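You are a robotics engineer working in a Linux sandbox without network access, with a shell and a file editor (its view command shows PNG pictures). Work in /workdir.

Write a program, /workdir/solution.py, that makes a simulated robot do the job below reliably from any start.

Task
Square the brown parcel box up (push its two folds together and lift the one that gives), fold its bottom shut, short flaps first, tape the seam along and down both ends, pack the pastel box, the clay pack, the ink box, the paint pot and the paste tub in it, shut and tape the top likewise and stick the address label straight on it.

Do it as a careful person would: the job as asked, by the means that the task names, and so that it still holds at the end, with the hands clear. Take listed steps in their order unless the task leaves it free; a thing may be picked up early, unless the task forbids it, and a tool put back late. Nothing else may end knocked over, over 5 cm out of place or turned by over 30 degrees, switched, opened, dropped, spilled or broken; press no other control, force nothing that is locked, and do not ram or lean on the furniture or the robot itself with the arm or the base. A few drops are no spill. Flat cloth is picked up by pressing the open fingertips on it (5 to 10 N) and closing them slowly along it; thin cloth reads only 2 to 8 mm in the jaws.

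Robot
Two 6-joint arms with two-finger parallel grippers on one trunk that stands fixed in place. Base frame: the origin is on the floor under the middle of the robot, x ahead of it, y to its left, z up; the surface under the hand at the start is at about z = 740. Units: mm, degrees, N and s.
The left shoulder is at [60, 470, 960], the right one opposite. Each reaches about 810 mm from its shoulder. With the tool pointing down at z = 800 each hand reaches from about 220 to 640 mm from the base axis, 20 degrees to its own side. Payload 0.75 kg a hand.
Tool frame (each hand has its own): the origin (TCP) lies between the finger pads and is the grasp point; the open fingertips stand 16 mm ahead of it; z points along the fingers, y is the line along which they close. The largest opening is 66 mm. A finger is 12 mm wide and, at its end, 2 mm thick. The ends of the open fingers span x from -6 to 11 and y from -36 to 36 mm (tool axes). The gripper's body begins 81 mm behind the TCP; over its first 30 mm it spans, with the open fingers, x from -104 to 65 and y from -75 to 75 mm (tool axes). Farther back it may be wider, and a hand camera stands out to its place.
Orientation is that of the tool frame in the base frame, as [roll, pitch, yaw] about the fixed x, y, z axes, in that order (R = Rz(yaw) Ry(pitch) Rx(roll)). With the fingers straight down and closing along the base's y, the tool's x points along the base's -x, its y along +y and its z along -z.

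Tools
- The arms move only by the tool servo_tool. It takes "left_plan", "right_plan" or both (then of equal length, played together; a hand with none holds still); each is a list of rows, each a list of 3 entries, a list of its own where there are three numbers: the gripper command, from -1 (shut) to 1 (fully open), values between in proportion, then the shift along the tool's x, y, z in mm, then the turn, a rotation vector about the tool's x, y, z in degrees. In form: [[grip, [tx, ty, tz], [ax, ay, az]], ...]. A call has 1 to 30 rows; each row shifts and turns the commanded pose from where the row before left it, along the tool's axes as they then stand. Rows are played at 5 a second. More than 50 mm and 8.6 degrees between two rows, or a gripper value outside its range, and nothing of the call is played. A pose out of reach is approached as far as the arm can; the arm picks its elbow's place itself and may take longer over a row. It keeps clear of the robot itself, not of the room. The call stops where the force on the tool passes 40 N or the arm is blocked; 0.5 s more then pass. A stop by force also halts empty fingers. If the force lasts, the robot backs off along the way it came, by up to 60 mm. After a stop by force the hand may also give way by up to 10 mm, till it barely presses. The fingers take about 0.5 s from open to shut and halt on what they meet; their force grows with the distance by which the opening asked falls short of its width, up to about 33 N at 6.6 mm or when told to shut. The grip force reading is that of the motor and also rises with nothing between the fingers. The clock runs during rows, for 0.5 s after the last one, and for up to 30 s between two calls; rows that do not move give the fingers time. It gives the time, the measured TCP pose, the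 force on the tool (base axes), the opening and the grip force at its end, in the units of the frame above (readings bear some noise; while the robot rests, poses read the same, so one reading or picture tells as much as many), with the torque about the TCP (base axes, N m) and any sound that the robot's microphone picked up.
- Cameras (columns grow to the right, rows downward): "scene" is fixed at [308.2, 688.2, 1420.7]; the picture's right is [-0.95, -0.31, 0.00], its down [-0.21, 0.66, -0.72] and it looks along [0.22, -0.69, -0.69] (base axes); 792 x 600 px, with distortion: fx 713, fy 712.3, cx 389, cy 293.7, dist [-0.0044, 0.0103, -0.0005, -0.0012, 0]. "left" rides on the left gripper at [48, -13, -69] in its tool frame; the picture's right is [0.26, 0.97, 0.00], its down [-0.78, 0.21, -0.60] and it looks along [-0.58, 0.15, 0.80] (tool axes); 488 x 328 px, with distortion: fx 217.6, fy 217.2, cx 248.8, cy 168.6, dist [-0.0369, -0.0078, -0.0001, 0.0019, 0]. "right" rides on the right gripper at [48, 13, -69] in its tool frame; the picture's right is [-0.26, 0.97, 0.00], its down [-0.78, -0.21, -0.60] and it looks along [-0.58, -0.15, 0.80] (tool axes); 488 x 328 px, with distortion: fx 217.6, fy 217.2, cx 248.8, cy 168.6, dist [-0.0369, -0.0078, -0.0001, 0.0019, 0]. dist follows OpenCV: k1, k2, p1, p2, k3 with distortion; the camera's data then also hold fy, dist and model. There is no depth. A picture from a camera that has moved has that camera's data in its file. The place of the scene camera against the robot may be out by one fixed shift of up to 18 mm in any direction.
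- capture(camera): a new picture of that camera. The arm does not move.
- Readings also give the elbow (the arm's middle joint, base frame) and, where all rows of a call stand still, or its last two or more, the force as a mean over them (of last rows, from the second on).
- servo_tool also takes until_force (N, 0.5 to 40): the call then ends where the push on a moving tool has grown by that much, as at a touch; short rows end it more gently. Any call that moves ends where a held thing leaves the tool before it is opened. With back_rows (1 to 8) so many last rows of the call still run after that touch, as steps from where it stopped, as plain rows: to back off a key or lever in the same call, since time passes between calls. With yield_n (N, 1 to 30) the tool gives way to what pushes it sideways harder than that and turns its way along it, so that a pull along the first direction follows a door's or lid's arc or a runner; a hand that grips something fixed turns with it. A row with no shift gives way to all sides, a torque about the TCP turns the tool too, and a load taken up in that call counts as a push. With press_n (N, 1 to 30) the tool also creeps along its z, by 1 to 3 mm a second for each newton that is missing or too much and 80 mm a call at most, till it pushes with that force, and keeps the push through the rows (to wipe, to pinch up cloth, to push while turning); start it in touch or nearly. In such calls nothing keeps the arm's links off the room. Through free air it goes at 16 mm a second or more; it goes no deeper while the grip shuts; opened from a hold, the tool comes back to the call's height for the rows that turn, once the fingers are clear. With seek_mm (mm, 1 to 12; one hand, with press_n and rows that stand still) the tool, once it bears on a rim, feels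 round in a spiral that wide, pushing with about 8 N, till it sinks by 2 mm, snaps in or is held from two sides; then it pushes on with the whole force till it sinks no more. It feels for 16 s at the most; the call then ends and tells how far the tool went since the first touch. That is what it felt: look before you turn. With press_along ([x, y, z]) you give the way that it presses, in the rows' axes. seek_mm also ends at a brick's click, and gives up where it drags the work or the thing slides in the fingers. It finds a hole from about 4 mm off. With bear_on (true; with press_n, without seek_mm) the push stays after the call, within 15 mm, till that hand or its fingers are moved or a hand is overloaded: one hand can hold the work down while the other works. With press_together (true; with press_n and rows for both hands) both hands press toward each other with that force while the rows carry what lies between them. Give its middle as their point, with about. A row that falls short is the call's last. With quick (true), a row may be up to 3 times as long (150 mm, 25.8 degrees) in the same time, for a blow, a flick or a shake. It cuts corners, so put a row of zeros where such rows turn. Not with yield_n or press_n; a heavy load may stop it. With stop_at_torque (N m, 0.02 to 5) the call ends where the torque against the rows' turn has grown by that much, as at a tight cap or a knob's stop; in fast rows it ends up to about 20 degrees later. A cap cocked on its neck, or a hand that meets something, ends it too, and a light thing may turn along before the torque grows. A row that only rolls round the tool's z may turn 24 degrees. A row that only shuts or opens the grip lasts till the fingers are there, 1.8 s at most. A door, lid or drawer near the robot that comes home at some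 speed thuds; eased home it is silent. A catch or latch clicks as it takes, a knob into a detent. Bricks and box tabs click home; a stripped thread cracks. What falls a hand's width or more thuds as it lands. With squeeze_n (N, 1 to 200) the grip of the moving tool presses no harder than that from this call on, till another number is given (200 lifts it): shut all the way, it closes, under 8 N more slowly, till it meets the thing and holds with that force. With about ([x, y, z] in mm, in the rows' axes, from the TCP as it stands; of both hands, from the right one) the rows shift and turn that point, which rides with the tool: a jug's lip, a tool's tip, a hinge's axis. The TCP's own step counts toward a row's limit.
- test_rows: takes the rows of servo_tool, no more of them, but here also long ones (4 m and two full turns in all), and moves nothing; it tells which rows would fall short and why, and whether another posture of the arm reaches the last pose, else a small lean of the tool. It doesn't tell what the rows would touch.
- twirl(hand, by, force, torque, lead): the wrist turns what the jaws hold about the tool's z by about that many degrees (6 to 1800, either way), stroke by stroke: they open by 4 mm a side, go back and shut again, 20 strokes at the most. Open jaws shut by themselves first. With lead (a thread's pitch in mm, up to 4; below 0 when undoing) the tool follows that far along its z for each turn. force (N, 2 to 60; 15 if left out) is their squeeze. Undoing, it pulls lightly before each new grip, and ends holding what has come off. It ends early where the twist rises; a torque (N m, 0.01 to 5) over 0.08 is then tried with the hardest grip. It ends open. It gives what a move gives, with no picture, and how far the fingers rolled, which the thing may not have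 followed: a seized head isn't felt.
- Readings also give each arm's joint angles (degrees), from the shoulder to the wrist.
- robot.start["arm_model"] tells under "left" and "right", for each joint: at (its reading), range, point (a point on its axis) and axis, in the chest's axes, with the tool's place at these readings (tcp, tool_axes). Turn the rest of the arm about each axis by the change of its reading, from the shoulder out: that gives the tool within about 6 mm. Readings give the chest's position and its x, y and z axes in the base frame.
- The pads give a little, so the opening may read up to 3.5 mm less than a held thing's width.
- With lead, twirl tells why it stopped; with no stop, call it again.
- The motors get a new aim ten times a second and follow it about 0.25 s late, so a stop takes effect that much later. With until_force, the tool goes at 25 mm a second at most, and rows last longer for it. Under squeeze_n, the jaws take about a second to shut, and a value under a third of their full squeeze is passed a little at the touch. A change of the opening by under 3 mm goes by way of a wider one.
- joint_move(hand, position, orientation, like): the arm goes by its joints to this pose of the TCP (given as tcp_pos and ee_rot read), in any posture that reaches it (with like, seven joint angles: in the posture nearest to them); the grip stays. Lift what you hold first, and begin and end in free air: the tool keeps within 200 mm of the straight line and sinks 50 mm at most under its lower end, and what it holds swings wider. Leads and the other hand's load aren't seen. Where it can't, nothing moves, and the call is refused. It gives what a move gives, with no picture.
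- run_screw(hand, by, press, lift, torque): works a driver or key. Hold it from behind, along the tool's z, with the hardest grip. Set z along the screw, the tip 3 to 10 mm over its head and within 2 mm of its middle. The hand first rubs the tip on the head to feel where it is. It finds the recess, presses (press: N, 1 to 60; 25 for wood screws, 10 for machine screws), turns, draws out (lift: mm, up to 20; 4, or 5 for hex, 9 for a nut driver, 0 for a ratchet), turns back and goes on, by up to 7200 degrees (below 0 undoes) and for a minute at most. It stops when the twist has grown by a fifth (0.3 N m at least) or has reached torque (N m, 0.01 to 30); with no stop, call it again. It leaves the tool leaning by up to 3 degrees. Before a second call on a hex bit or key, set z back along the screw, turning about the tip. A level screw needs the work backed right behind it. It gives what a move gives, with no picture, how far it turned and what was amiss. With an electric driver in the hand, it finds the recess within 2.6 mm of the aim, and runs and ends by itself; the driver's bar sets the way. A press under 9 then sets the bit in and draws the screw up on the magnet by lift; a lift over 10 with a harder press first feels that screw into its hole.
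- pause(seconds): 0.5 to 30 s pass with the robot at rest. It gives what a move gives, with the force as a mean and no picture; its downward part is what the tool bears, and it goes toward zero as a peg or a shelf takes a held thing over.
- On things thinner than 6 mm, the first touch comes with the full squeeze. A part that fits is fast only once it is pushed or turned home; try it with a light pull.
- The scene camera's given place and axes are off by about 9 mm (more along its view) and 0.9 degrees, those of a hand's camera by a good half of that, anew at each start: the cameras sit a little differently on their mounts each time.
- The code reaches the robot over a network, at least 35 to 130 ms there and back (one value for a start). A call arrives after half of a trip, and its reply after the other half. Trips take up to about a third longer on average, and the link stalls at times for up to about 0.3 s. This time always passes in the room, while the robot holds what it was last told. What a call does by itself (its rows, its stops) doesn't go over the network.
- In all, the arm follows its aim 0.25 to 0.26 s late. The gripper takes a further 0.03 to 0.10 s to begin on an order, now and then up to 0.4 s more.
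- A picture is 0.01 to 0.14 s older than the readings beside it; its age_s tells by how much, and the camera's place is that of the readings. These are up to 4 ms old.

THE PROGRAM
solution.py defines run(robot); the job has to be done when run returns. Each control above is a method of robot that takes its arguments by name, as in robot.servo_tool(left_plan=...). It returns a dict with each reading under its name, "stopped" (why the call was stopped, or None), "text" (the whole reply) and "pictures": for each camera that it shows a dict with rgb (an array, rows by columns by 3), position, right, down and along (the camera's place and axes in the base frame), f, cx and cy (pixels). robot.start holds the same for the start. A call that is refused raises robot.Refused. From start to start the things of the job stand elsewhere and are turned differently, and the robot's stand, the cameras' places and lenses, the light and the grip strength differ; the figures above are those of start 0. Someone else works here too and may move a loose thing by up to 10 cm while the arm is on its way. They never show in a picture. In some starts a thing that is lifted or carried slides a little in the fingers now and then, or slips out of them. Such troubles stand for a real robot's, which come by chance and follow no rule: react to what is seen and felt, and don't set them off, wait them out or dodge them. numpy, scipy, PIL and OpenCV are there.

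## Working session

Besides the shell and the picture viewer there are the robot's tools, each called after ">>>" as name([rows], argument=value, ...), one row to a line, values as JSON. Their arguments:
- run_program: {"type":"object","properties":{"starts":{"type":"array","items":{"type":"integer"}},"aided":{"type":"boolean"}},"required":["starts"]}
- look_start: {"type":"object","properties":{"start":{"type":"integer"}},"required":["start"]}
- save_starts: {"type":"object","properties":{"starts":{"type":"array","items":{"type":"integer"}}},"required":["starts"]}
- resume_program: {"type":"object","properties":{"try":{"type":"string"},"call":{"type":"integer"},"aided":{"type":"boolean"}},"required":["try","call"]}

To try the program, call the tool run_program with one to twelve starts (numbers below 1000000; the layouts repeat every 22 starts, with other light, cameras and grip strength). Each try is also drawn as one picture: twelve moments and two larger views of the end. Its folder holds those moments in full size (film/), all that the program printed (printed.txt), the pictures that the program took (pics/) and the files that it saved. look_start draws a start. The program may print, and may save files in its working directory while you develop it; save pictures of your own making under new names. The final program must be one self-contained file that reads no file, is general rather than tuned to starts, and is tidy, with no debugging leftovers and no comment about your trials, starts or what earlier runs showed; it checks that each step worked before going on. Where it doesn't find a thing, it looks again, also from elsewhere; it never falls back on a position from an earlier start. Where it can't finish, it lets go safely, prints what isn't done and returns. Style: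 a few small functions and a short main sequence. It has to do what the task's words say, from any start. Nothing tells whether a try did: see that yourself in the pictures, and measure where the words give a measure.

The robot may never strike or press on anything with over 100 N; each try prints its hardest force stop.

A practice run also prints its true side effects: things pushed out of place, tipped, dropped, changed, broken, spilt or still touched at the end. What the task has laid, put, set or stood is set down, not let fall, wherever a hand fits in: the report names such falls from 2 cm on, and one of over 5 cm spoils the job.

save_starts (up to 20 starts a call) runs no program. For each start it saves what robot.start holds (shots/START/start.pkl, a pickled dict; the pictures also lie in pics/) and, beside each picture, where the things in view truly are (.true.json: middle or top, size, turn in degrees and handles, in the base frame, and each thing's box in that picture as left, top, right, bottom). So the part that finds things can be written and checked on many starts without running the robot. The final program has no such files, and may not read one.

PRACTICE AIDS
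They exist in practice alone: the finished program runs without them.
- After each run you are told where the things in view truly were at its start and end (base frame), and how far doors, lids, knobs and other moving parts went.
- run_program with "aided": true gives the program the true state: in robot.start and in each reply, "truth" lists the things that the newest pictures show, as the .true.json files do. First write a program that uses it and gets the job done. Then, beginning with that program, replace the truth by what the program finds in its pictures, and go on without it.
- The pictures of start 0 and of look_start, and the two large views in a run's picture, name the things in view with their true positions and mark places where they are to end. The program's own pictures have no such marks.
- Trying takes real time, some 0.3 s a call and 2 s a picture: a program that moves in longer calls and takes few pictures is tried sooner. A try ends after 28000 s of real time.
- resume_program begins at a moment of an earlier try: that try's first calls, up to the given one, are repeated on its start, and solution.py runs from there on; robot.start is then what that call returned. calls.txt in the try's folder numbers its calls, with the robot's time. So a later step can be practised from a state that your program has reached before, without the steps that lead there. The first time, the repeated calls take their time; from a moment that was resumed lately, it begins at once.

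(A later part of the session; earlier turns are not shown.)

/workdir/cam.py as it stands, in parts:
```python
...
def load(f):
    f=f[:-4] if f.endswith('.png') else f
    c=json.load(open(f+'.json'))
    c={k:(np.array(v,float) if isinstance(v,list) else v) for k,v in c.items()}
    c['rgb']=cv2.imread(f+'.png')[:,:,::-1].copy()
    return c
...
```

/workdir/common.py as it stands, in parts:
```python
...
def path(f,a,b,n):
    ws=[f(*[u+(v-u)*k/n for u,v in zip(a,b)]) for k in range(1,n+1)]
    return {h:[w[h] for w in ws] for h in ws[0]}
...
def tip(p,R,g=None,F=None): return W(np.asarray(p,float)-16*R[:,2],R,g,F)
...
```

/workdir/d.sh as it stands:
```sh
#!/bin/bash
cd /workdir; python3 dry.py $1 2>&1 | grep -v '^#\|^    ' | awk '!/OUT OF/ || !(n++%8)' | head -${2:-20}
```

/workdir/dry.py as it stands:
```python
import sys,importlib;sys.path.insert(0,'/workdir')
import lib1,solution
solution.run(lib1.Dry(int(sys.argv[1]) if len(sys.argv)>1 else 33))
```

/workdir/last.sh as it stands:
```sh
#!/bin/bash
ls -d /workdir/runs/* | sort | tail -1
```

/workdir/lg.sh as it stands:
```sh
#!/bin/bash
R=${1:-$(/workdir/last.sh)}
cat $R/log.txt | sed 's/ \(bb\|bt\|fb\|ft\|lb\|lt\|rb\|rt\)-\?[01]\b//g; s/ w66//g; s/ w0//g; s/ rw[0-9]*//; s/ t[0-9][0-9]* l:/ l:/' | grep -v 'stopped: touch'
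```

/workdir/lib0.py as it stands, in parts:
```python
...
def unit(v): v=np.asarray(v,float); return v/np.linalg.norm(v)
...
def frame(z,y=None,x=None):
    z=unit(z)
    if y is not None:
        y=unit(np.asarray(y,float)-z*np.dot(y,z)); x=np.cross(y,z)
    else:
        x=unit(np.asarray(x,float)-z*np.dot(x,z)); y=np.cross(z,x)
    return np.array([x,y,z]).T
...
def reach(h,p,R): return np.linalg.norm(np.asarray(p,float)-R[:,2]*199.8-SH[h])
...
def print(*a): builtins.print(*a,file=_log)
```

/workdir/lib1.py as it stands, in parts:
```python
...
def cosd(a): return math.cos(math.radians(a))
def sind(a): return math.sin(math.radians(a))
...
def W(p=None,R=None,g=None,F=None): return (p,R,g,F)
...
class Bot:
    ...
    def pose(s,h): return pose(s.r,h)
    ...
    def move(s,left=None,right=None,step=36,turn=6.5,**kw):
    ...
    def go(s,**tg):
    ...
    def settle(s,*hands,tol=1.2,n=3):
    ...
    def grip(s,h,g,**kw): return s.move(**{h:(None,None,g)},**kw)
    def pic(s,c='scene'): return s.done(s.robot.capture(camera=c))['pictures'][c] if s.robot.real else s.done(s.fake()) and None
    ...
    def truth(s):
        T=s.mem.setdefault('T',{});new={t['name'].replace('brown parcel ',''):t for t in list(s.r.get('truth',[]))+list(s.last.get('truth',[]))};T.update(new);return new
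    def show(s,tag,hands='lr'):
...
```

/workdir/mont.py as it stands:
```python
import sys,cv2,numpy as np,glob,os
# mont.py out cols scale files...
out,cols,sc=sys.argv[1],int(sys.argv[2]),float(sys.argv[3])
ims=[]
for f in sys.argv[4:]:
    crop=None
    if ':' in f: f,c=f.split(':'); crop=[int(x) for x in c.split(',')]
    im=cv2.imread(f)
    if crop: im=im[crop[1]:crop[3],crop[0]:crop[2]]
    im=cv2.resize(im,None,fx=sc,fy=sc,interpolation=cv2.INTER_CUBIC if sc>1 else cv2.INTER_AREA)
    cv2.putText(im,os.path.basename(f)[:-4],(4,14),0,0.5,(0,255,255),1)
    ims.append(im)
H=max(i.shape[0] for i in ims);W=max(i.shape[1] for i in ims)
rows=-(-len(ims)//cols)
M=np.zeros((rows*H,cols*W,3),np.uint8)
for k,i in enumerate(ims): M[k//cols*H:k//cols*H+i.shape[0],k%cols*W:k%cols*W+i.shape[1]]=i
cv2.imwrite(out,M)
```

View /workdir/v/a.png

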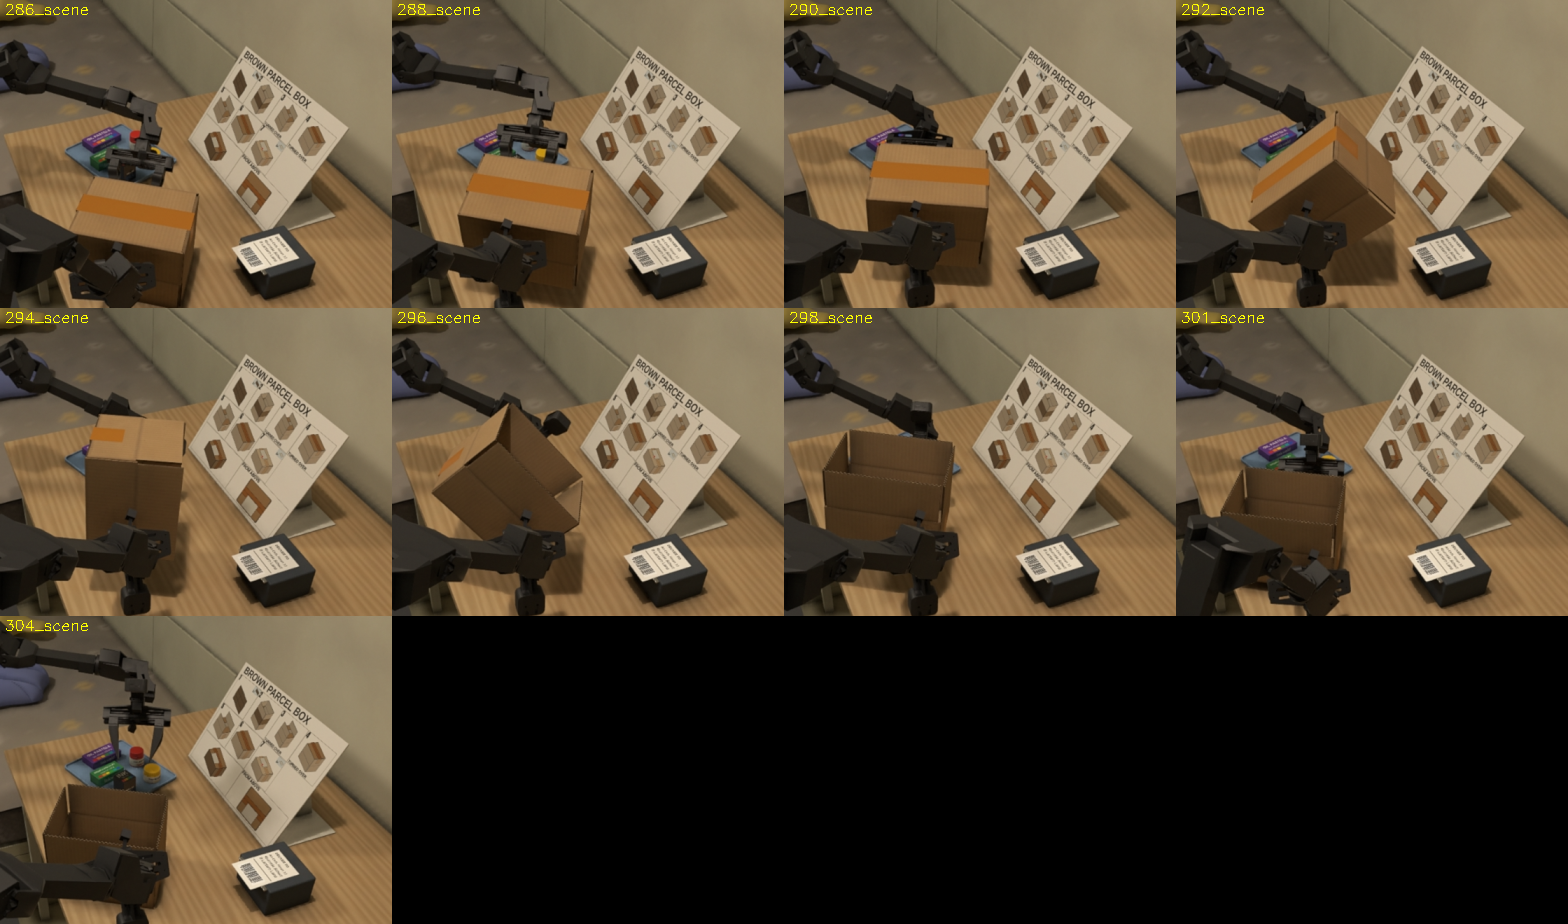

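```bash
cd /workdir; cat t.py; cat lay.py | head -20; python3 - <<'EOF'
import pickle,numpy as np
L=pickle.load(open('layouts.pkl','rb'))
print(type(L),len(L)); k=list(L)[0] if isinstance(L,dict) else 0
print(L[k].keys() if isinstance(L[k],dict) else L[k])
for k in sorted(L):
    T=L[k];o=f'{k:2d} '
    for n in('pastel box','clay pack','ink box','paint pot','paste tub','goods tray'):
        if n in T:
            c=T[n]['centre'];d=np.array(c[:2])-[60,470];rad=np.degrees(np.arctan2(d[1],d[0]))
            o+=f'{n[:4]} {c[0]:.0f},{c[1]:.0f} r{np.hypot(*d):.0f} a{(T[n]["yaw"]-rad+90)%180-90:.0f} | '
    print(o)
EOF
```

```text
from common import *
import builtins,itertools
pr=builtins.print
def hull(w):
    P=[]
    def box(x,y,z,n=4): P.extend(itertools.product(np.linspace(*x,n),np.linspace(*y,n),np.linspace(*z,n)))
    for t in np.linspace(0,1,5):
        for k in(-1,1): P.extend((x,k*(w/2+4+2+19*t),16-58*t) for x in(-6-16*t,6+24*t))
    box((-20,20),(-76,76),(-98,-72));box((37,59),(-24,-2),(-80,-58),2);box((20,65),(-24,10),(-111,-80),2);box((-104,-35),(-22,22),(-135,-100))
    P.extend((32*cosd(a),32*sind(a),z) for a in range(0,360,30) for z in range(-220,-99,12))
    return np.array(P,float)
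def clear(P,top=172):
    d=np.minimum(110-abs(P[...,0]),80-abs(P[...,1]))
    return np.where(P[...,2]>top,np.hypot(P[...,2]-top,np.maximum(d,0)),d).min(-1)
U=np.arange(0,91,10);Vv=np.arange(0,61,10)
for name,z,w in(('pastel',40,52),('clay/tub',50,44),('pot',61,40),('ink',70,42)):
    H=hull(w);best=np.full((len(Vv),len(U)),-99.);arg={}
    for p in(0,10,20,30,40):
        for a in range(0,360,10):
            R=Rz(a+180)@Ry(-p)@DOWN   # camera side heading a
            Q=H@R.T+V(0,0,z)
            for i,v in enumerate(Vv):
                c=clear(Q[None]+np.c_[U,0*U+v,0*U][:,None])
                for j in np.where(c>best[i])[0]: best[i,j]=c[j];arg[i,j]=(p,a)
    pr(name,(R@X).round(1),(R@Z).round(1))
    for i,v in enumerate(Vv): pr(f'v{v:2d}',' '.join(f'{best[i,j]:3.0f}/{arg[i,j][0]}/{arg[i,j][1]:<3d}' for j in range(len(U))))
import pickle,numpy as np,cv2
from lib0 import Rz,V
L=pickle.load(open('layouts.pkl','rb'))
S=.28;Wd,H=int(1100*S),int(650*S)
M=np.full((H*5,Wd*5,3),255,np.uint8)
for k,T in sorted(L.items()):
    im=np.full((H,Wd,3),255,np.uint8)
    px=lambda p:(int((520-p[1])*S),int((850-p[0])*S))
    def rect(c,s,yaw,col,off=(0,0)):
        P=[np.array(c[:2])+(Rz(yaw)@V(a*s[0]/2+off[0],b*s[1]/2+off[1],0))[:2] for a,b in((1,1),(1,-1),(-1,-1),(-1,1))]
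        cv2.polylines(im,[np.array([px(p) for p in P])],True,col,1,cv2.LINE_AA)
    for x in (300,500,700): cv2.line(im,px((x,520)),px((x,-600)),(225,225,225))
    for y in (-400,-200,0,200,400): cv2.line(im,px((200,y)),px((850,y)),(225,225,225) if y else (170,170,170))
    t=T['brown parcel box inside'];c=V(*t['top'])+Rz(t['yaw']+90)@V(40,0,0)
    rect(c,(380,250),t['yaw'],(0,80,160),(80,0))
    for n,t in T.items():
        if 'brown' in n or 'centre' not in t: continue
        rect(t['centre'],t['size'],t['yaw'],(0,0,255) if 'gun' in n else (150,0,0) if 'tray' in n else (0,0,0))
    cv2.putText(im,str(k),(3,14),0,.5,(0,0,0));cv2.rectangle(im,(0,0),(Wd-1,H-1),(0,0,0))
    M[k//5*H:k//5*H+H,k%5*Wd:k%5*Wd+Wd]=im
<class 'dict'> 22
dict_keys(['brown parcel box', 'pastel box', 'brown parcel box inside', 'clay pack', 'ink box', 'paint pot', 'paste tub', 'address label', 'brown parcel box front bottom flap', 'brown parcel box left bottom flap', 'goods tray', 'brown parcel box back bottom flap', 'brown parcel box left wall', 'brown parcel box back wall', 'brown parcel box left top flap', 'brown parcel box front top flap'])
 0 past 565,349 r519 a-53 | clay 474,357 r429 a-51 | ink  399,329 r367 a-43 | pain 517,261 r503 a49 | past 437,242 r441 a55 | good 492,316 r459 a-46 | 
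 1 past 410,336 r375 a-65 | clay 493,296 r467 a-64 | ink  573,296 r542 a-67 | pain 486,401 r432 a13 | past 567,391 r513 a13 | good 490,341 r449 a-69 | 
 2 past 557,370 r507 a-32 | clay 469,343 r428 a-26 | ink  411,288 r395 a-16 | pain 546,271 r525 a69 | past 480,223 r487 a77 | good 502,312 r469 a-23 | 
 3 past 339,301 r326 a-70 | clay 409,242 r417 a-68 | ink  487,222 r494 a-71 | pain 429,345 r390 a8 | past 505,315 r471 a8 | good 418,286 r403 a-74 | 
 4 past 565,387 r512 a56 | clay 592,299 r559 a65 | ink  647,241 r630 a68 | pain 664,376 r611 a-34 | past 712,310 r671 a-29 | 
 5 past 528,401 r473 a-38 | clay 439,378 r390 a-32 | ink  378,326 r349 a-22 | pain 512,302 r482 a64 | past 444,257 r439 a73 | good 471,345 r430 a-29 | 
 6 past 370,366 r327 a82 | clay 421,290 r403 a90 | ink  490,249 r483 a-90 | pain 468,384 r417 a-15 | past 533,334 r492 a-11 | good 441,330 r406 a83 | 
 7 past 655,228 r642 a81 | clay 610,309 r573 a75 | ink  544,354 r498 a72 | pain 555,219 r555 a-4 | past 495,273 r478 a-7 | good 587,270 r564 a80 | 
 8 past 387,393 r336 a55 | clay 406,303 r384 a68 | ink  456,240 r458 a72 | pain 485,373 r436 a-35 | past 527,303 r496 a-28 | good 440,333 r404 a62 | 
 9 past 615,277 r588 a83 | clay 563,353 r516 a77 | ink  493,392 r440 a74 | pain 517,258 r504 a-1 | past 451,306 r424 a-3 | good 543,312 r508 a82 | 
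10 past 539,251 r527 a-81 | clay 475,317 r442 a-86 | ink  399,345 r361 a-86 | pain 445,216 r461 a17 | past 373,253 r381 a19 | good 462,274 r447 a-80 | 
11 past 524,411 r468 a26 | clay 508,320 r472 a38 | ink  529,243 r521 a45 | pain 607,355 r559 a-59 | past 619,274 r592 a-52 | good 550,335 r508 a34 | 
12 past 510,388 r457 a19 | clay 477,302 r450 a31 | ink  484,222 r491 a39 | pain 581,318 r543 a-65 | past 578,236 r568 a-57 | good 522,309 r489 a28 | 
13 past 453,247 r452 a-27 | clay 544,252 r531 a-33 | ink  614,291 r582 a-39 | pain 488,341 r447 a50 | past 563,371 r513 a44 | good 520,290 r494 a-36 | 
14 past 519,267 r502 a-42 | clay 610,259 r589 a-45 | ink  685,287 r651 a-50 | pain 568,355 r521 a37 | past 647,374 r595 a33 | good 592,300 r559 a-48 | 
15 past 418,248 r421 a6 | clay 493,301 r465 a-5 | ink  532,371 r482 a-14 | pain 398,347 r360 a84 | past 446,412 r390 a73 | good 452,321 r419 a-5 | 
16 past 394,222 r416 a29 | clay 450,295 r427 a16 | ink  465,374 r416 a5 | pain 346,309 r328 a-69 | past 371,386 r322 a-83 | good 405,301 r384 a18 | 
17 past 516,298 r487 a-59 | clay 429,328 r395 a-59 | ink  349,320 r326 a-53 | pain 447,225 r458 a42 | past 366,226 r391 a49 | good 437,284 r420 a-54 | 
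18 past 621,242 r606 a82 | clay 575,321 r536 a76 | ink  508,365 r460 a73 | pain 522,230 r521 a-3 | past 460,283 r442 a-5 | good 552,282 r527 a81 | 
19 past 452,281 r435 a-33 | clay 544,283 r519 a-38 | ink  615,320 r575 a-44 | pain 491,374 r442 a44 | past 567,401 r512 a39 | good 521,322 r484 a-41 | 
20 past 408,384 r358 a32 | clay 389,294 r373 a46 | ink  409,216 r432 a54 | pain 490,325 r454 a-53 | past 499,245 r493 a-45 | good 432,307 r406 a42 | 
21 past 458,379 r408 a66 | clay 494,295 r468 a75 | ink  555,242 r545 a78 | pain 558,378 r506 a-27 | past 612,318 r573 a-22 | good 521,331 r481 a70 | 
```

```bash
cd /workdir; cat > t3.py <<'EOF'
from common import *
import builtins,itertools,sys
from scipy.optimize import differential_evolution
pr=builtins.print
def hull(w):
    P=[]
    def box(x,y,z,n=(3,3,2)): P.extend(itertools.product(np.linspace(*x,n[0]),np.linspace(*y,n[1]),np.linspace(*z,n[2])))
    for t in (0,.2,.4,.7,1):
        for k in(-1,1): P.extend((x,k*(w/2+3+2+19*t),16-58*t) for x in(-6-16*t,6+24*t))
    box((-20,20),(-76,76),(-98,-72),(2,7,2));box((37,59),(-24,-2),(-80,-58),(2,2,2));box((20,65),(-24,10),(-111,-80),(2,2,2));box((-104,-35),(-22,22),(-135,-100),(8,2,2))
    P.extend((32*cosd(a),32*sind(a),z) for a in range(0,360,45) for z in range(-220,-99,12))
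    return np.array(P,float)
def walls(P,top=172):
    d=np.minimum(110-abs(P[...,0]),80-abs(P[...,1]))
    return np.where(P[...,2]>top,np.hypot(P[...,2]-top,np.maximum(d,0)),d).min(-1)
IT=[(100,52,22,0),(85,40,28,0),(42,42,55,0),(40,40,46,1),(46,46,36,1)]
H=[hull(i[1]) for i in IT]
def outline(l,w,h,rd):
    if rd: B=[(l/2*cosd(a),l/2*sind(a)) for a in range(0,360,30)]
    else: B=[(x,y) for x in np.linspace(-l/2,l/2,6) for y in(-w/2,w/2)]+[(-l/2,0),(l/2,0)]
    return np.array([(x,y,z) for x,y in B for z in(0,h)])
OL=[outline(*i) for i in IT]
def sdf(P,it,c,a):
    l,w,h,rd=it;q=(P-c)@Rz(a)
    d=np.c_[np.hypot(q[:,0],q[:,1])-l/2,q[:,2]-h] if rd else np.c_[abs(q[:,0])-l/2,abs(q[:,1])-w/2,q[:,2]-h]
    return (np.linalg.norm(np.maximum(d,0),axis=1)+np.minimum(d.max(1),0)).min()
R0=np.diag([1.,-1,-1]);S=Rz(-30);O=V(390,5,740);DROP=8
def one(i,x,placed,det=False):
    u,v,a,p,r=x;it=IT[i];T=Rz(a)@Rx(r);R=T@Ry(p)@R0;depth=[14,16,18,16,16][i]
    c=V(u,v,7+DROP*(abs(r)<12)+it[1]/2*abs(sind(r)));tipp=c+T@V(0,0,it[2]-depth);tcp=tipp-14*R[:,2]
    Q=tcp+H[i]@R.T;B=c+OL[i]@T.T
    cl=[walls(Q),walls(B)+2,606-reach('left',O+S@(tcp+100*Z),S@R)]
    for j,(cj,aj) in enumerate(placed): cl+=[sdf(Q,IT[j],cj,aj)+2,sdf(B,IT[j],cj,aj)+2]
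    if det: pr(i,np.round(x),'tcp',tcp,np.round(cl))
    return min(cl),(V(u,v,7),a)
def cost(x,det=False):
    placed=[];c=[]
    for i in range(5):
        m,pl=one(i,x[5*i:5*i+5],placed,det);placed.append(pl);c.append(m)
    c=np.array(c);return np.log(np.exp(-c/1.5).sum())*1.5
from scipy.optimize import minimize
RM=[float(sys.argv[1])]*2+[float(sys.argv[2])]*3
lo=np.array([[-90,-60,-360,0,-r] for r in RM]).ravel();hi=np.array([[90,60,360,35,r] for r in RM]).ravel()
inits=[[60,-25,90,28,22, -62,-30,90,28,-22, 0,-35,90,15,0, -26,50,-90,22,0, 26,50,-90,25,0],
[60,25,-90,28,-22, -62,30,-90,28,22, 0,35,-90,15,0, -26,-50,90,22,0, 26,-50,90,25,0],
[60,-25,90,28,22, -62,30,-90,28,22, -40,-45,70,15,0, 35,50,-110,22,0, -5,0,90,25,0],
[60,-25,90,28,22, -62,30,-90,28,22, -5,0,90,15,0, -40,-50,70,22,0, 35,50,-110,25,0]]
rng=np.random.default_rng(0)
for x in inits:
    x=np.array(x,float)
    if one(0,x[:5],[])[0]<one(0,x[:5]*[1,1,1,1,-1],[])[0]: x[4::5]*=-1
    x=np.clip(x,lo,hi);f=cost(x)
    for k in range(4000):
        y=x.copy();i=rng.integers(5);y[5*i:5*i+5]+=rng.normal(size=5)*[3,3,5,2,2]*rng.choice([.3,1,2.5]);y=np.clip(y,lo,hi);g=cost(y)
        if g<f: x,f=y,g
    pr(round(-f,1));cost(x,True)
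EOF
time python3 t3.py 22 10
```

```text
3.8
0 [ 57. -19. 126.  33. -14.] tcp [ 49.1 -15.3  32.4] [ 5.  5. 93.]
1 [-61. -28.  46.  32.   7.] tcp [-53.4 -24.3  40.9] [ 7.  7. 11. 31. 32.]
2 [ -1. -50.  90.  21.  -4.] tcp [ -4.5 -45.3  66.5] [13. 11. 47. 31. 12. 21. 11.]
3 [-32.  49. -87.  26.  -4.] tcp [-28.6  42.9  59. ] [12. 13. 13. 35. 40. 29. 17. 23. 61.]
4 [ 27.  53. -98.  32.   5.] tcp [23.3 45.8 48.7] [ 9.  6.  6. 13.  5. 28. 56.  7. 61.  6. 16.]
1.3
0 [  53.   18. -134.   35.   14.] tcp [44.1 15.6 32.3] [ 4.  6. 69.]
1 [-55.  35. -90.  26. -16.] tcp [-48.7  28.6  36. ] [ 2.  5.  2. 14. 31.]
2 [ -5.  50. -91.  22.   3.] tcp [-8.1 44.8 66.1] [13. 11. 25. 29. 11. 15. 11.]
3 [-56. -45.  59.  34.   8.] tcp [-46.9 -41.4  59. ] [14. 14. 14. 41. 54. 24. 19. 14. 62.]
4 [  5. -49.  95.  29.   2.] tcp [  5.1 -41.9  47.9] [10. 10. 45. 10. 11. 26. 37. 10. 57. 11. 20.]
1.4
0 [ 58. -17. 125.  32. -15.] tcp [ 49.8 -14.   32.9] [ 4.  4. 92.]
1 [-55.  37. -89.  27. -15.] tcp [-48.5  30.8  35.8] [ 2.  2.  3. 22. 39.]
2 [-52. -41.  75.  25.  10.] tcp [-41.6 -37.8  67.6] [12. 12. 26. 49. 50. 35. 12.]
3 [  -2.   49. -129.   30.   -8.] tcp [-1.6 40.1 59.5] [13. 13. 41. 17. 22. 20. 16. 16. 60.]
4 [  1. -23. 117.  15.   8.] tcp [  3.6 -17.3  51.5] [ 4. 36. 34.  4.  4. 26. 19.  4.  8. 23. 29.]
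-1.3
0 [ 63. -30.  90.  24. -22.] tcp [ 55.3 -24.3  36.1] [ 0.  2. 62.]
1 [-68.  32. -91.  24. -21.] tcp [-59.1  26.4  37.3] [-0.  7. -1. 37. 79.]
2 [ -0. -18.  96.  11.   1.] tcp [  0.7 -15.2  66.3] [ 9. 41. 26. 25. 16. 30. 27.]
3 [-47. -50.  50.  32.  -7.] tcp [-45.5 -41.6  58.8] [11. 12. 38. 56. 66. 16. 23. 11. 11.]
4 [ 13.  49. -93.  30.   6.] tcp [ 9.2 42.4 49.3] [ 9. 10. 13. 22. 18. 25. 39. 10. 24. 33. 73.]
real	0m47.803s
user	0m42.166s
sys	0m0.992s
```

```bash
cd /workdir; python3 - <<'EOF'
s=open('t3.py').read()
s=s.replace("DROP=8","DROP=8;ON={}").replace("c=V(u,v,7+DROP*(abs(r)<12)+it[1]/2*abs(sind(r)))","z0=7+(IT[ON[i]][2] if i in ON else 0);c=V(u,v,z0+max(DROP,it[1]/2*abs(sind(r))))").replace("[14,16,18,16,16]","[12,14,16,16,14]")
s=s.replace("for j,(cj,aj) in enumerate(placed): cl+=[sdf(Q,IT[j],cj,aj)+2,sdf(B,IT[j],cj,aj)+2]","""for j,(cj,aj) in enumerate(placed):
        if ON.get(i)==j: q=(c-cj)@Rz(aj);cl+=[min(50-abs(q[0]),26-abs(q[1]))-6]
        else: cl+=[sdf(Q,IT[j],cj,aj)+2,sdf(B,IT[j],cj,aj)+2]""").replace("(V(u,v,7),a)","(V(u,v,z0),a)")
a=s.index('inits=');e=s.index('rng=')
s=s[:a]+'''inits=[({4:0},[26,-25,90,28,0, -28,-32,90,28,0, -35,50,-90,20,0, 30,50,-90,22,0, 26,-30,90,15,0]),
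({1:0},[26,-25,90,28,0, 26,-32,90,20,0, -45,-45,70,20,0, 20,52,-90,22,0, -40,50,-80,25,0]),
({1:0},[40,-20,120,32,0, 40,-20,120,20,0, -45,-45,70,20,0, 30,52,-90,22,0, -40,50,-80,25,0]),
({4:0},[40,-20,120,32,0, -45,-25,55,32,0, -35,50,-80,20,0, 30,50,-100,22,0, 40,-20,110,20,0]),
({},[50,-20,125,32,0, -55,-25,50,32,0, 0,-50,90,20,0, -30,50,-87,26,0, 27,50,-98,32,0])]
'''+s[e:]
s=s.replace("for x in inits:","for ON,x in inits:")
open('t3.py','w').write(s)
EOF
time python3 t3.py 10 8
```

```text
0.4
0 [ 32. -31.  90.  24.  -6.] tcp [ 29.4 -25.2  37.7] [ 1.  1. 37.]
1 [-23. -36.  89.  25.   0.] tcp [-22.8 -29.7  41.7] [ 4.  4. 65.  6. 10.]
2 [-36.  48. -91.  22.  -8.] tcp [-29.2  43.   66.5] [13. 12. 12. 32. 25. 36. 22.]
3 [  35.   48. -100.   28.    7.] tcp [28.6 42.3 57. ] [11. 13. 11. 27. 11. 32. 38. 11. 27.]
4 [ 35. -40. 108.  22.  -5.] tcp [ 29.9 -36.   71.8] [17. 18. 40. 17. 21. 17. 41. 63. 49. 48.]
0.6
0 [ 24. -31.  90.  24.   1.] tcp [ 24.3 -25.5  37.8] [ 1.  1. 22.]
1 [ 29. -29.  90.  16.  -3.] tcp [ 27.3 -24.9  64.4] [11. 11. 17. 15.]
2 [-48. -36.  60.  24.   6.] tcp [-40.3 -33.5  66.5] [14. 15. 18. 27. 19. 15. 27.]
3 [ 23.  49. -94.  29.   7.] tcp [17.4 43.1 57. ] [12. 12. 13. 28. 13. 12. 18. 24. 68.]
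4 [-37.  41. -72.  26.  -1.] tcp [-34.7  35.   49.6] [ 8. 19.  9. 24. 21.  8. 32.  9. 31.  9. 20.]
5.7
0 [ 34. -23. 141.  29.  -5.] tcp [ 26.9 -20.4  37.1] [ 6.  6. 93.]
1 [ 35. -21. 130.  19.  -3.] tcp [ 31.2 -18.8  64.2] [14. 14. 47. 18.]
2 [-41. -47.  86.  26.   8.] tcp [-33.4 -41.3  66.1] [13. 12. 41. 27. 12. 12. 24.]
3 [  39.   49. -110.   29.    3.] tcp [34.5 43.3 57.2] [12. 13. 13. 28. 16. 19. 12. 34. 78.]
4 [-32.  39. -62.  25.   5.] tcp [-31.7  32.3  49.6] [10. 20. 10. 24. 19. 12. 26. 11. 43. 17. 31.]
4.8
0 [ 45. -13. 145.  26.  -9.] tcp [ 38.4 -11.9  37.3] [ 5. 11. 78.]
1 [-57. -29.  43.  30.   3.] tcp [-50.8 -25.7  41.1] [ 8.  8. 16. 28. 11.]
2 [-38.  43. -69.  21.  -3.] tcp [-34.   39.4  67. ] [11. 11. 11. 38. 23. 32. 11.]
3 [  57.   48. -124.   35.    2.] tcp [50.7 42.4 56.5] [12. 13. 22. 25. 12. 44. 76. 12. 51.]
4 [ 49. -18. 125.  19.  -8.] tcp [ 42.7 -17.4  71.9] [17. 38. 43. 18. 40. 41. 43. 57. 27. 27.]
3.7
0 [ 53. -20. 126.  25.  -3.] tcp [ 48.5 -16.1  37.6] [ 5.  5. 54.]
1 [-61. -28.  47.  31.   5.] tcp [-54.5 -24.2  40.9] [ 7.  8. 20. 32. 27.]
2 [ -3. -51.  90.  19.  -0.] tcp [ -3.4 -46.3  67.2] [12. 10. 31. 27. 10. 24. 10.]
3 [-33.  46. -87.  26.  -4.] tcp [-28.9  39.7  57.5] [12. 16. 12. 32. 36. 26. 14. 22. 58.]
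4 [  28.   55. -125.   26.   -8.] tcp [28.4 46.9 49.3] [ 6.  5. 11.  5.  5. 43. 58. 12. 62.  5. 21.]
real	0m54.338s
user	0m51.014s
sys	0m0.371s
```

```bash
cd /workdir; python3 - <<'EOF'
s=open('t3.py').read()
s=s[:s.index('from scipy.optimize import minimize')]
s+='''
XS=[(52,-20,126,27,0),(-60,-28,46,31,0),(-3,-49,90,20,0),(-33,46,-87,26,0),(28,53,-105,30,0)]
for i,(u,v,a,p,r) in enumerate(XS):
    it=IT[i];T=Rz(a);R=T@Ry(p)@R0;o=''
    for dz in (0,15,30,50,80,110,150,180):
        best=[]
        for du in np.arange(-60,61,3):
            for dv in np.arange(-60,61,3):
                c=V(du,dv,15+dz);tcp=c+V(0,0,it[2]-[12,14,16,16,14][i])-14*R[:,2]
                m=min(walls(tcp+H[i]@R.T),walls(c+OL[i]@T.T));best.append((min(m,25)-.06*np.hypot(du-u,dv-v),du,dv,m))
        b=max(best);o+=f' {dz}:({b[1]},{b[2]}) {b[3]:.0f}'
    pr(i,o)
'''
open('t4.py','w').write(s)
EOF
python3 t4.py
```

```text
0  0:(51,-21) 1 15:(51,-21) 1 30:(51,-21) 1 50:(51,-21) 1 80:(51,-18) 6 110:(42,-9) 15 150:(33,0) 24 180:(48,-12) 26
1  0:(-60,-30) 3 15:(-60,-30) 3 30:(-60,-30) 3 50:(-60,-30) 3 80:(-57,-27) 9 110:(-48,-18) 15 150:(-39,-9) 27 180:(-54,-24) 26
2  0:(-3,-42) 16 15:(-3,-42) 17 30:(-3,-42) 17 50:(-3,-36) 23 80:(-3,-33) 26 110:(-3,-33) 26 150:(-3,-33) 26 180:(-3,-48) 25
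3  0:(-21,48) 12 15:(-21,48) 12 30:(-21,48) 12 50:(-21,45) 13 80:(-33,39) 21 110:(-33,33) 27 150:(-33,33) 27 180:(-33,45) 27
4  0:(27,48) 7 15:(27,48) 7 30:(27,48) 7 50:(27,48) 7 80:(27,42) 16 110:(27,33) 24 150:(27,30) 28 180:(27,48) 25
```

```bash
cd /workdir; cat > solution.py <<'EOF'
import sys,time; sys.path.insert(0,'/workdir')
from common import *
R0=np.diag([1.,-1,-1])
GOODS={'pastel box':(100,52,22,12,180,(48,-20,126,27,-3)),'clay pack':(85,40,28,14,180,(-56,-28,47,31,4)),'ink box':(42,42,55,16,90,(-3,-49,90,20,0)),'paint pot':(40,40,46,16,15,(-33,46,-87,26,-3)),'paste tub':(46,46,36,14,15,(28,53,-105,30,0))}
@safe
def run(robot):
    b=Bot(robot,('061_start33',246));b.mem['H']=172
    b.go(right=W(V(300,-330,1000),DOWN));b.go(left=W(V(330,330,1000),DOWN))
    T=b.mem['T']
    for name,(l,w,h,depth,sym,(u,v,a,p,r)) in GOODS.items():
        b.pic();b.truth()
        t=T['box'];S=Rz(t['yaw']);O=V(*t['centre'][:2],740)-81.7*S[:,1];print('box',O,t['yaw'],t['tilt'])
        Rp=S@Rz(a)@Rx(r)@Ry(p)@R0;q1=ik('left',O+S@V(u,v,100),Rp)
        t=T[name];top=V(*t['centre'])+h/2*Z;C=[]
        for k in range(0,360,sym):
            R=Rz(t['yaw']+k)@Ry(p)@R0;g=top-depth*Z-14*R[:,2];q=ik('left',g+200*Z,R)
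            if q is None or reach('left',g+200*Z,R)>595: continue
            cam=g+R@V(52,-13,-60);d=min([max(np.hypot(*(V(*T[n]['centre'])-cam)[:2])-45,cam[2]-T[n]['centre'][2]-GOODS[n][2]/2) for n in GOODS if n!=name])
            C.append((abs(q[5]-q1[5])/30-min(d,20)+100*(abs(q[5])>165)+100*(q[4]<15),k,R,g,d,q))
        _,k,R,g,d,q=min(C,key=lambda c:c[0]);print(name,k,d,q,q1)
        b.go(left=W(g+90*Z,R,1));b.settle('left');b.pic('left');b.move(left=W(g),step=15);b.settle('left');b.grip('left',-1);b.show('grip','l')
        b.move(left=W(g+200*Z));b.pic();b.truth();pp,RR=b.pose('left');print('   in hand',(V(*T[name]['centre'])-pp)@RR,(top-h/2*Z-g)@R,T[name]['tilt'])
        at=lambda f,z:O+S@V(u*f,v*f,15+z+h-depth)-14*Rp[:,2]
        b.go(left=W(at(.6,185),Rp));b.settle('left');b.pic('left')
        b.move(left=[W(at(.6,130)),W(at(.8,90)),W(at(.9,50))],step=15);b.show('in','l');b.move(left=W(at(1,0)),step=8);b.settle('left',n=1);b.pic();b.pic('left');b.show('low','l');print('   ',(V(*T[name]['centre'])-O)@S-h/2*Z,T[name]['tilt'])
        b.grip('left',min(1,(w+12)/33-1));b.move(left=[W(at(.97,30)),W(at(.9,50)),W(at(.75,90)),W(at(.6,130)),W(at(.6,175))],step=15);b.pic('left');b.show('out','l');print('   ',(V(*T[name]['centre'])-O)@S-h/2*Z,T[name]['tilt'])
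    b.go(left=W(V(330,330,1000),DOWN));b.pic();b.show('end')
EOF
./d.sh 33
```

```text
box [398.7  -9.3 740. ] -32.0 90
pastel box 180 31.40971034375636 [ 13.7   8.1 101.9 -19.1  48.5  42.7] [ 50.7  50.9  55.7  16.9  50.6 -44.1]
   in hand [ 90.3   0.  191.3] [-0.5  0.  13.1] 0
box [398.7  -9.3 740. ] -32.0 90
clay pack 180 57.19173480928767 [ 28.4   9.6 100.3 -28.9  51.6  61.9] [  50.4   64.    31.1   26.9  101.  -112.1]
  WARN #266 box left [ 20  12   4  -4  -5  11  24  37  52  62  73  85  99 113 127 141 155 169 182]
   in hand [103.   -0.  185.4] [-0. -0. 14.] 0
OUT OF REACH go left [368.5  -4.7 966. ] 641.3879343939326
EXC RuntimeError('reach') [('run', 24), ('go', 117)]
```

```bash
cd /workdir; cat >> common.py <<'EOF'
def pinch(C,S,a,pitch,off=0,F=0):
    RL=S@frame([0,-cosd(pitch),-sind(pitch)],x=Z)@Rz(a);RR=Rz(-8)@frame([0,cosd(35),-sind(35)],x=Z);v=S[:,1];up=.5*Z*(F>0)
    return dict(left=tip(C+v*(83.4+off+6*sind(pitch)),RL,1,up-F*v),right=tip(C-v*(83.4+off+3),RR,-1,up+F*v))
def reachable(h,p,R,most=597):
    ax=unit(np.cross(Z,(SH[h]-p)*[1,1,0]))
    for a in range(0,40):
        S=rv(ax*a)@R
        if reach(h,p,S)<=most: break
    return S
EOF
python3 - <<'EOF'
s=open('solution.py').read()
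s=s.replace("    b.go(right=W(V(300,-330,1000),DOWN));b.go(left=W(V(330,330,1000),DOWN))","""    S=Rz(-32);C=V(398.7,-9.3,740+60);S2=Rz(-25);D=V(382,26,800)
    b.move(**pinch(C+35*S[:,0],S,180,40,off=15));b.move(**pinch(C+35*S[:,0],S,180,40),step=5);b.move(**pinch(C+35*S[:,0],S,180,40,F=5))
    b.move(**pinch(D+35*S2[:,0]-8*Z,S2,180,40,F=5),step=10);b.move(**pinch(D+35*S2[:,0]-8*Z,S2,180,40,off=25),step=8);b.move(**pinch(D+160*Z,S2,180,40,off=50));b.pic();b.show('shifted')
    b.go(right=W(V(300,-330,1000),DOWN));b.go(left=W(V(330,330,1000),DOWN))
    if not b.robot.real: b.mem['T']['box'].update(centre=list(D+81.7*S2[:,1]),yaw=-25)""")
s=s.replace("b.go(left=W(at(.6,185),Rp))","b.move(left=W(g+225*Z));b.go(left=W(at(.6,180),reachable('left',at(.6,180),Rp)))").replace("W(at(.6,130)),W(at(.8,90)),W(at(.9,50))]","W(at(.6,130),reachable('left',at(.6,130),Rp)),W(at(.8,90),Rp),W(at(.9,50))]").replace("W(at(.6,130)),W(at(.6,175))]","W(at(.6,130),reachable('left',at(.6,130),Rp)),W(at(.6,175),reachable('left',at(.6,175),Rp))]")
s=s.replace("b.go(left=W(g+90*Z,R,1))","b.go(left=W(g+200*Z,R,1));b.move(left=W(g+90*Z))")
open('solution.py','w').write(s)
EOF
./d.sh 33 | grep -v 'in hand\|^box'
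```

```text
pastel box 180 31.40971034375636 [ 13.7   8.1 101.9 -19.1  48.5  42.7] [ 50.1  41.5  73.6  15.9  40.7 -39.5]
clay pack 180 57.19173480928767 [ 28.4   9.6 100.3 -28.9  51.6  61.9] [  49.3   49.8   59.1   28.    86.1 -113.3]
ink box 90 62.25220648522247 [ 19.5  23.3  71.7  16.3  72.8 -54.6] [ 52.4  45.1  64.8  20.1  62.2 -70.8]
paint pot 135 20.245359852512976 [ 21.5  41.9  43.3 -25.9  92.3  83.9] [ 58.7  49.7  57.7 -18.9  91.1 128.8]
paste tub 30 24.164240513843396 [ 14.7  29.   68.8  15.5  55.9 -32. ] [ 57.8  55.3  47.9 -28.5  87.2 111.8]
```

>>> resume_program(try="061_start33", call=246, aided=true)

```text
start 33: the program ran to its end; ended at 634 s after 144 calls; force stops 0; side effects: none; picture: runs/062_start33/film.png
truly, at the start (base frame, mm): brown parcel box middle [465.0, -25.0, 742.0], turned -90.0 degrees; pastel box middle [524.0, 411.0, 757.0], turned 19.0 degrees; brown parcel box inside top [425.0, -25.0, 823.0], turned -90.0 degrees; clay pack middle [508.0, 320.0, 760.0], turned 19.0 degrees; ink box middle [529.0, 243.0, 773.0], turned 19.0 degrees; paint pot middle [607.0, 355.0, 769.0], turned 109.0 degrees; paste tub middle [619.0, 274.0, 764.0], turned 109.0 degrees; address label middle [679.0, -180.0, 815.0], turned -90.0 degrees; goods tray middle [550.0, 335.0, 745.0], turned 19.0 degrees; brown parcel box front bottom flap middle [379.0, -25.0, 742.0], turned to 0.0 degrees (shut 90.0, open 0.0); brown parcel box left bottom flap middle [383.0, 5.0, 748.0], turned to 0.0 degrees (shut 90.0, open 0.0); brown parcel box back bottom flap middle [379.0, -185.0, 751.0], turned to 0.0 degrees (shut 90.0, open 0.0); brown parcel box right bottom flap middle [383.0, -215.0, 745.0], turned to -0.0 degrees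 (shut 90.0, open 0.0); brown parcel box left wall middle [465.0, 5.0, 748.0], turned to 2.0 degrees (shut 90.0, open 0.0); brown parcel box back wall middle [465.0, -185.0, 751.0], turned to 178.0 degrees (shut 90.0, open 0.0); brown parcel box right wall middle [465.0, -215.0, 745.0], turned to 2.0 degrees (shut 90.0, open 0.0)
truly, at the end (base frame, mm): brown parcel box middle [412.0, 102.0, 787.0], turned -23.0 degrees; paint pot middle [362.0, 88.0, 770.0], turned 117.0 degrees; paste tub middle [420.0, 67.0, 764.0], turned 110.0 degrees; address label middle [679.0, -180.0, 815.0], turned -90.0 degrees; brown parcel box front top flap middle [413.0, 102.0, 874.0], turned to -0.4 degrees (shut 90.0, open 0.0); brown parcel box left top flap middle [278.0, 69.0, 870.0], turned to 0.1 degrees (shut 90.0, open 0.0); brown parcel box back top flap middle [349.0, -49.0, 874.0], turned to -0.4 degrees (shut 90.0, open 0.0); red tape gun middle [512.0, -384.0, 769.0], turned 1.0 degrees; goods tray middle [550.0, 335.0, 745.0], turned 19.0 degrees; brown parcel box left wall middle [278.0, 70.0, 787.0], turned to 89.9 degrees (shut 90.0, open 0.0); brown parcel box back wall middle [349.0, -49.0, 787.0], turned to 90.1 degrees (shut 90.0, open 0.0); brown parcel box left bottom flap middle [315.0, 54.0, 746.0], turned to 89.9 degrees (shut 90.0, open 0.0); brown parcel box front bottom flap middle [397.0, 64.0, 742.0], turned to 90.2 degrees (shut 90.0, open 0.0); brown parcel box right top flap middle [484.0, -17.0, 870.0], turned to -0.0 degrees (shut 90.0, open 0.0); brown parcel box back bottom flap middle [365.0, -11.0, 742.0], turned to 90.0 degrees (shut 90.0, open 0.0); brown parcel box right wall middle [484.0, -17.0, 787.0], turned to 89.9 degrees (shut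 90.0, open 0.0)
truly, parts that move: brown parcel box front bottom flap turns from 90 (shut) to 0 (open) degrees: 0 at the start, 0 to 90.3 on the way, 90.2 at the end; brown parcel box left bottom flap turns from 90 (shut) to 0 (open) degrees: 0 at the start, 0 to 90 on the way, 89.9 at the end; brown parcel box back bottom flap turns from 90 (shut) to 0 (open) degrees: 0 at the start, 0 to 90.1 on the way, 90 at the end; brown parcel box right bottom flap turns from 90 (shut) to 0 (open) degrees: -0 at the start, -0 to 90 on the way, 89.9 at the end; brown parcel box left wall turns from 90 (shut) to 0 (open) degrees: 2 at the start, 2 to 89.9 on the way, 89.9 at the end; brown parcel box back wall turns from 90 (shut) to 0 (open) degrees: 178 at the start, 90.1 to 178 on the way, 90.1 at the end; brown parcel box right wall turns from 90 (shut) to 0 (open) degrees: 2 at the start, 2 to 89.9 on the way, 89.9 at the end; brown parcel box back top flap turns from 90 (shut) to 0 (open) degrees: 1.2 at the start, -0.4 to 1.2 on the way, -0.4 at the end
```

```bash
cd /workdir; ./lg.sh | sed 's/ [a-z][a-z]90//g'; R=$(./last.sh); python3 mont.py v/a.png 4 0.8 $(ls $R/pics/*left.png | tail -20)
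```

```text
#253 shifted l:[447 161 979] e[2 -1 9] F[0 -2 -4] r:[324 -112 976] e[1 -1 6] F[0 1 -4] | box[412 102 787] y-23 t90
box [380.1  26.8 740. ] -23.0 90
pastel box 180 31.40971034375636 [ 13.7   8.1 101.9 -19.1  48.5  42.7] [ 50.3  40.9  74.7  14.7  39.7 -36.7]
#267 grip l:[517 411 770] e[-1 2 1] F[3 0 0] w51 | box[412 102 787] y-23 t90
   in hand [-1.   0.4 14.1] [-0.5  0.  13.1] 1
#276 in l:[412 -2 831] e[1 -2 4] F[-2 3 1] w51 | box[412 102 787] y-23 t90
#280 low l:[417 -6 780] e[3 -1 2] F[0 -1 0] w51 | box[412 102 787] y-23 t90
    [ 52.8 -19.7  18. ] 4
#283 out l:[401 10 958] e[2 0 6] F[0 0 -3] w64 | box[412 102 788] y-23 t90
    [ 53.7 -19.3   7. ] 0
box [380.1  26.8 740. ] -23.0 90
clay pack 180 58.1215170377602 [ 28.5   9.5 100.6 -29.   51.6  62. ] [  49.4   49.    60.7   28.6   84.5 -111.9]
#294 grip l:[499 318 771] e[-2 0 -1] F[1 0 3] w40 | box[412 102 788] y-23 t90
   in hand [-2.5  1.3 13.9] [-0. -0. 14.] 1
#303 in l:[331 25 835] e[1 -1 4] F[1 -1 0] w40 | box[412 102 788] y-23 t90
#307 low l:[324 25 781] e[-1 0 0] F[-1 2 0] w40 | box[412 102 788] y-23 t90
    [-58.2 -32.1  18. ] 4
#310 out l:[349 26 959] e[-1 -1 3] F[-2 3 -2] w53 | box[412 102 788] y-23 t90
    [-58.6 -31.2   7. ] 0
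box [380.1  26.8 740. ] -23.0 90
ink box 90 78.3765869677779 [ 19.5  23.3  71.7  16.3  72.8 -54.6] [ 52.6  44.6  65.7  19.9  61.  -68.8]
#319 grip l:[527 248 798] e[0 0 0] F[-6 2 0] w41 | box[412 102 788] y-23 t90
   in hand [ 3.1  0.4 23.7] [ 3.9  0.  24.8] 1
#328 in l:[365 -8 863] e[3 0 6] F[0 -1 1] w41 | box[412 102 788] y-23 t90
#332 low l:[360 -13 806] e[0 0 -1] F[-1 2 0] w41 | box[412 102 788] y-23 t90
    [ -2.8 -49.9  15.5] 0
#335 out l:[370 5 988] e[1 0 6] F[0 0 -3] w54 | box[412 102 788] y-23 t90
    [ -2.8 -49.9   3.5] 0
box [380.1  26.8 740. ] -23.0 90
paint pot 135 37.715459793106334 [ 21.5  41.9  43.3 -25.9  92.3  83.9] [ 58.8  49.6  57.7 -18.2  91.7 130.7]
#347 grip l:[605 348 788] e[0 -1 0] F[-6 3 0] w38 | box[412 102 788] y-23 t90
   in hand [ 0.7  0.4 18.6] [ 3.1 -0.  20.3] 1
#355 in l:[370 71 855] e[3 0 7] F[0 -1 1] w38 | box[412 102 788] y-23 t90
#359 low l:[367 77 795] e[1 1 -3] F[0 0 1] w38 | box[412 102 787] y-23 t90
    [-34.8  48.5   7. ] 3
#362 out l:[373 53 981] e[2 -1 9] F[2 -3 -1] w52 | box[412 102 787] y-23 t90
    [-36.6  47.7   7. ] 0
box [380.1  26.8 740. ] -23.0 90
paste tub 120 196.14997349536515 [ 29.5  48.6  33.9 -29.3  90.8  76.3] [ 57.8  55.2  48.2 -28.1  88.  113.6]
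#372 grip l:[615 270 780] e[0 1 -1] F[-2 0 0] w44 | box[412 102 787] y-23 t90
   in hand [ 2.3 -0.4 17.2] [ 2.  -0.  17.5] 1
#381 in l:[420 55 845] e[3 0 6] F[2 -1 1] w44 | box[412 102 787] y-23 t90
#385 low l:[422 60 788] e[0 0 -1] F[2 -2 1] w44 | box[412 102 787] y-23 t90
    [26.4 52.7 15. ] 0
#388 out l:[405 44 970] e[1 0 6] F[1 0 -3] w58 | box[412 102 787] y-23 t90
    [21.  52.6  6. ] 7
#390 end l:[332 331 1007] e[2 1 7] F[2 -2 1] w58 r:[302 -332 1008] e[2 -2 8] F[1 0 0] | box[412 102 787] y-23 t90
```

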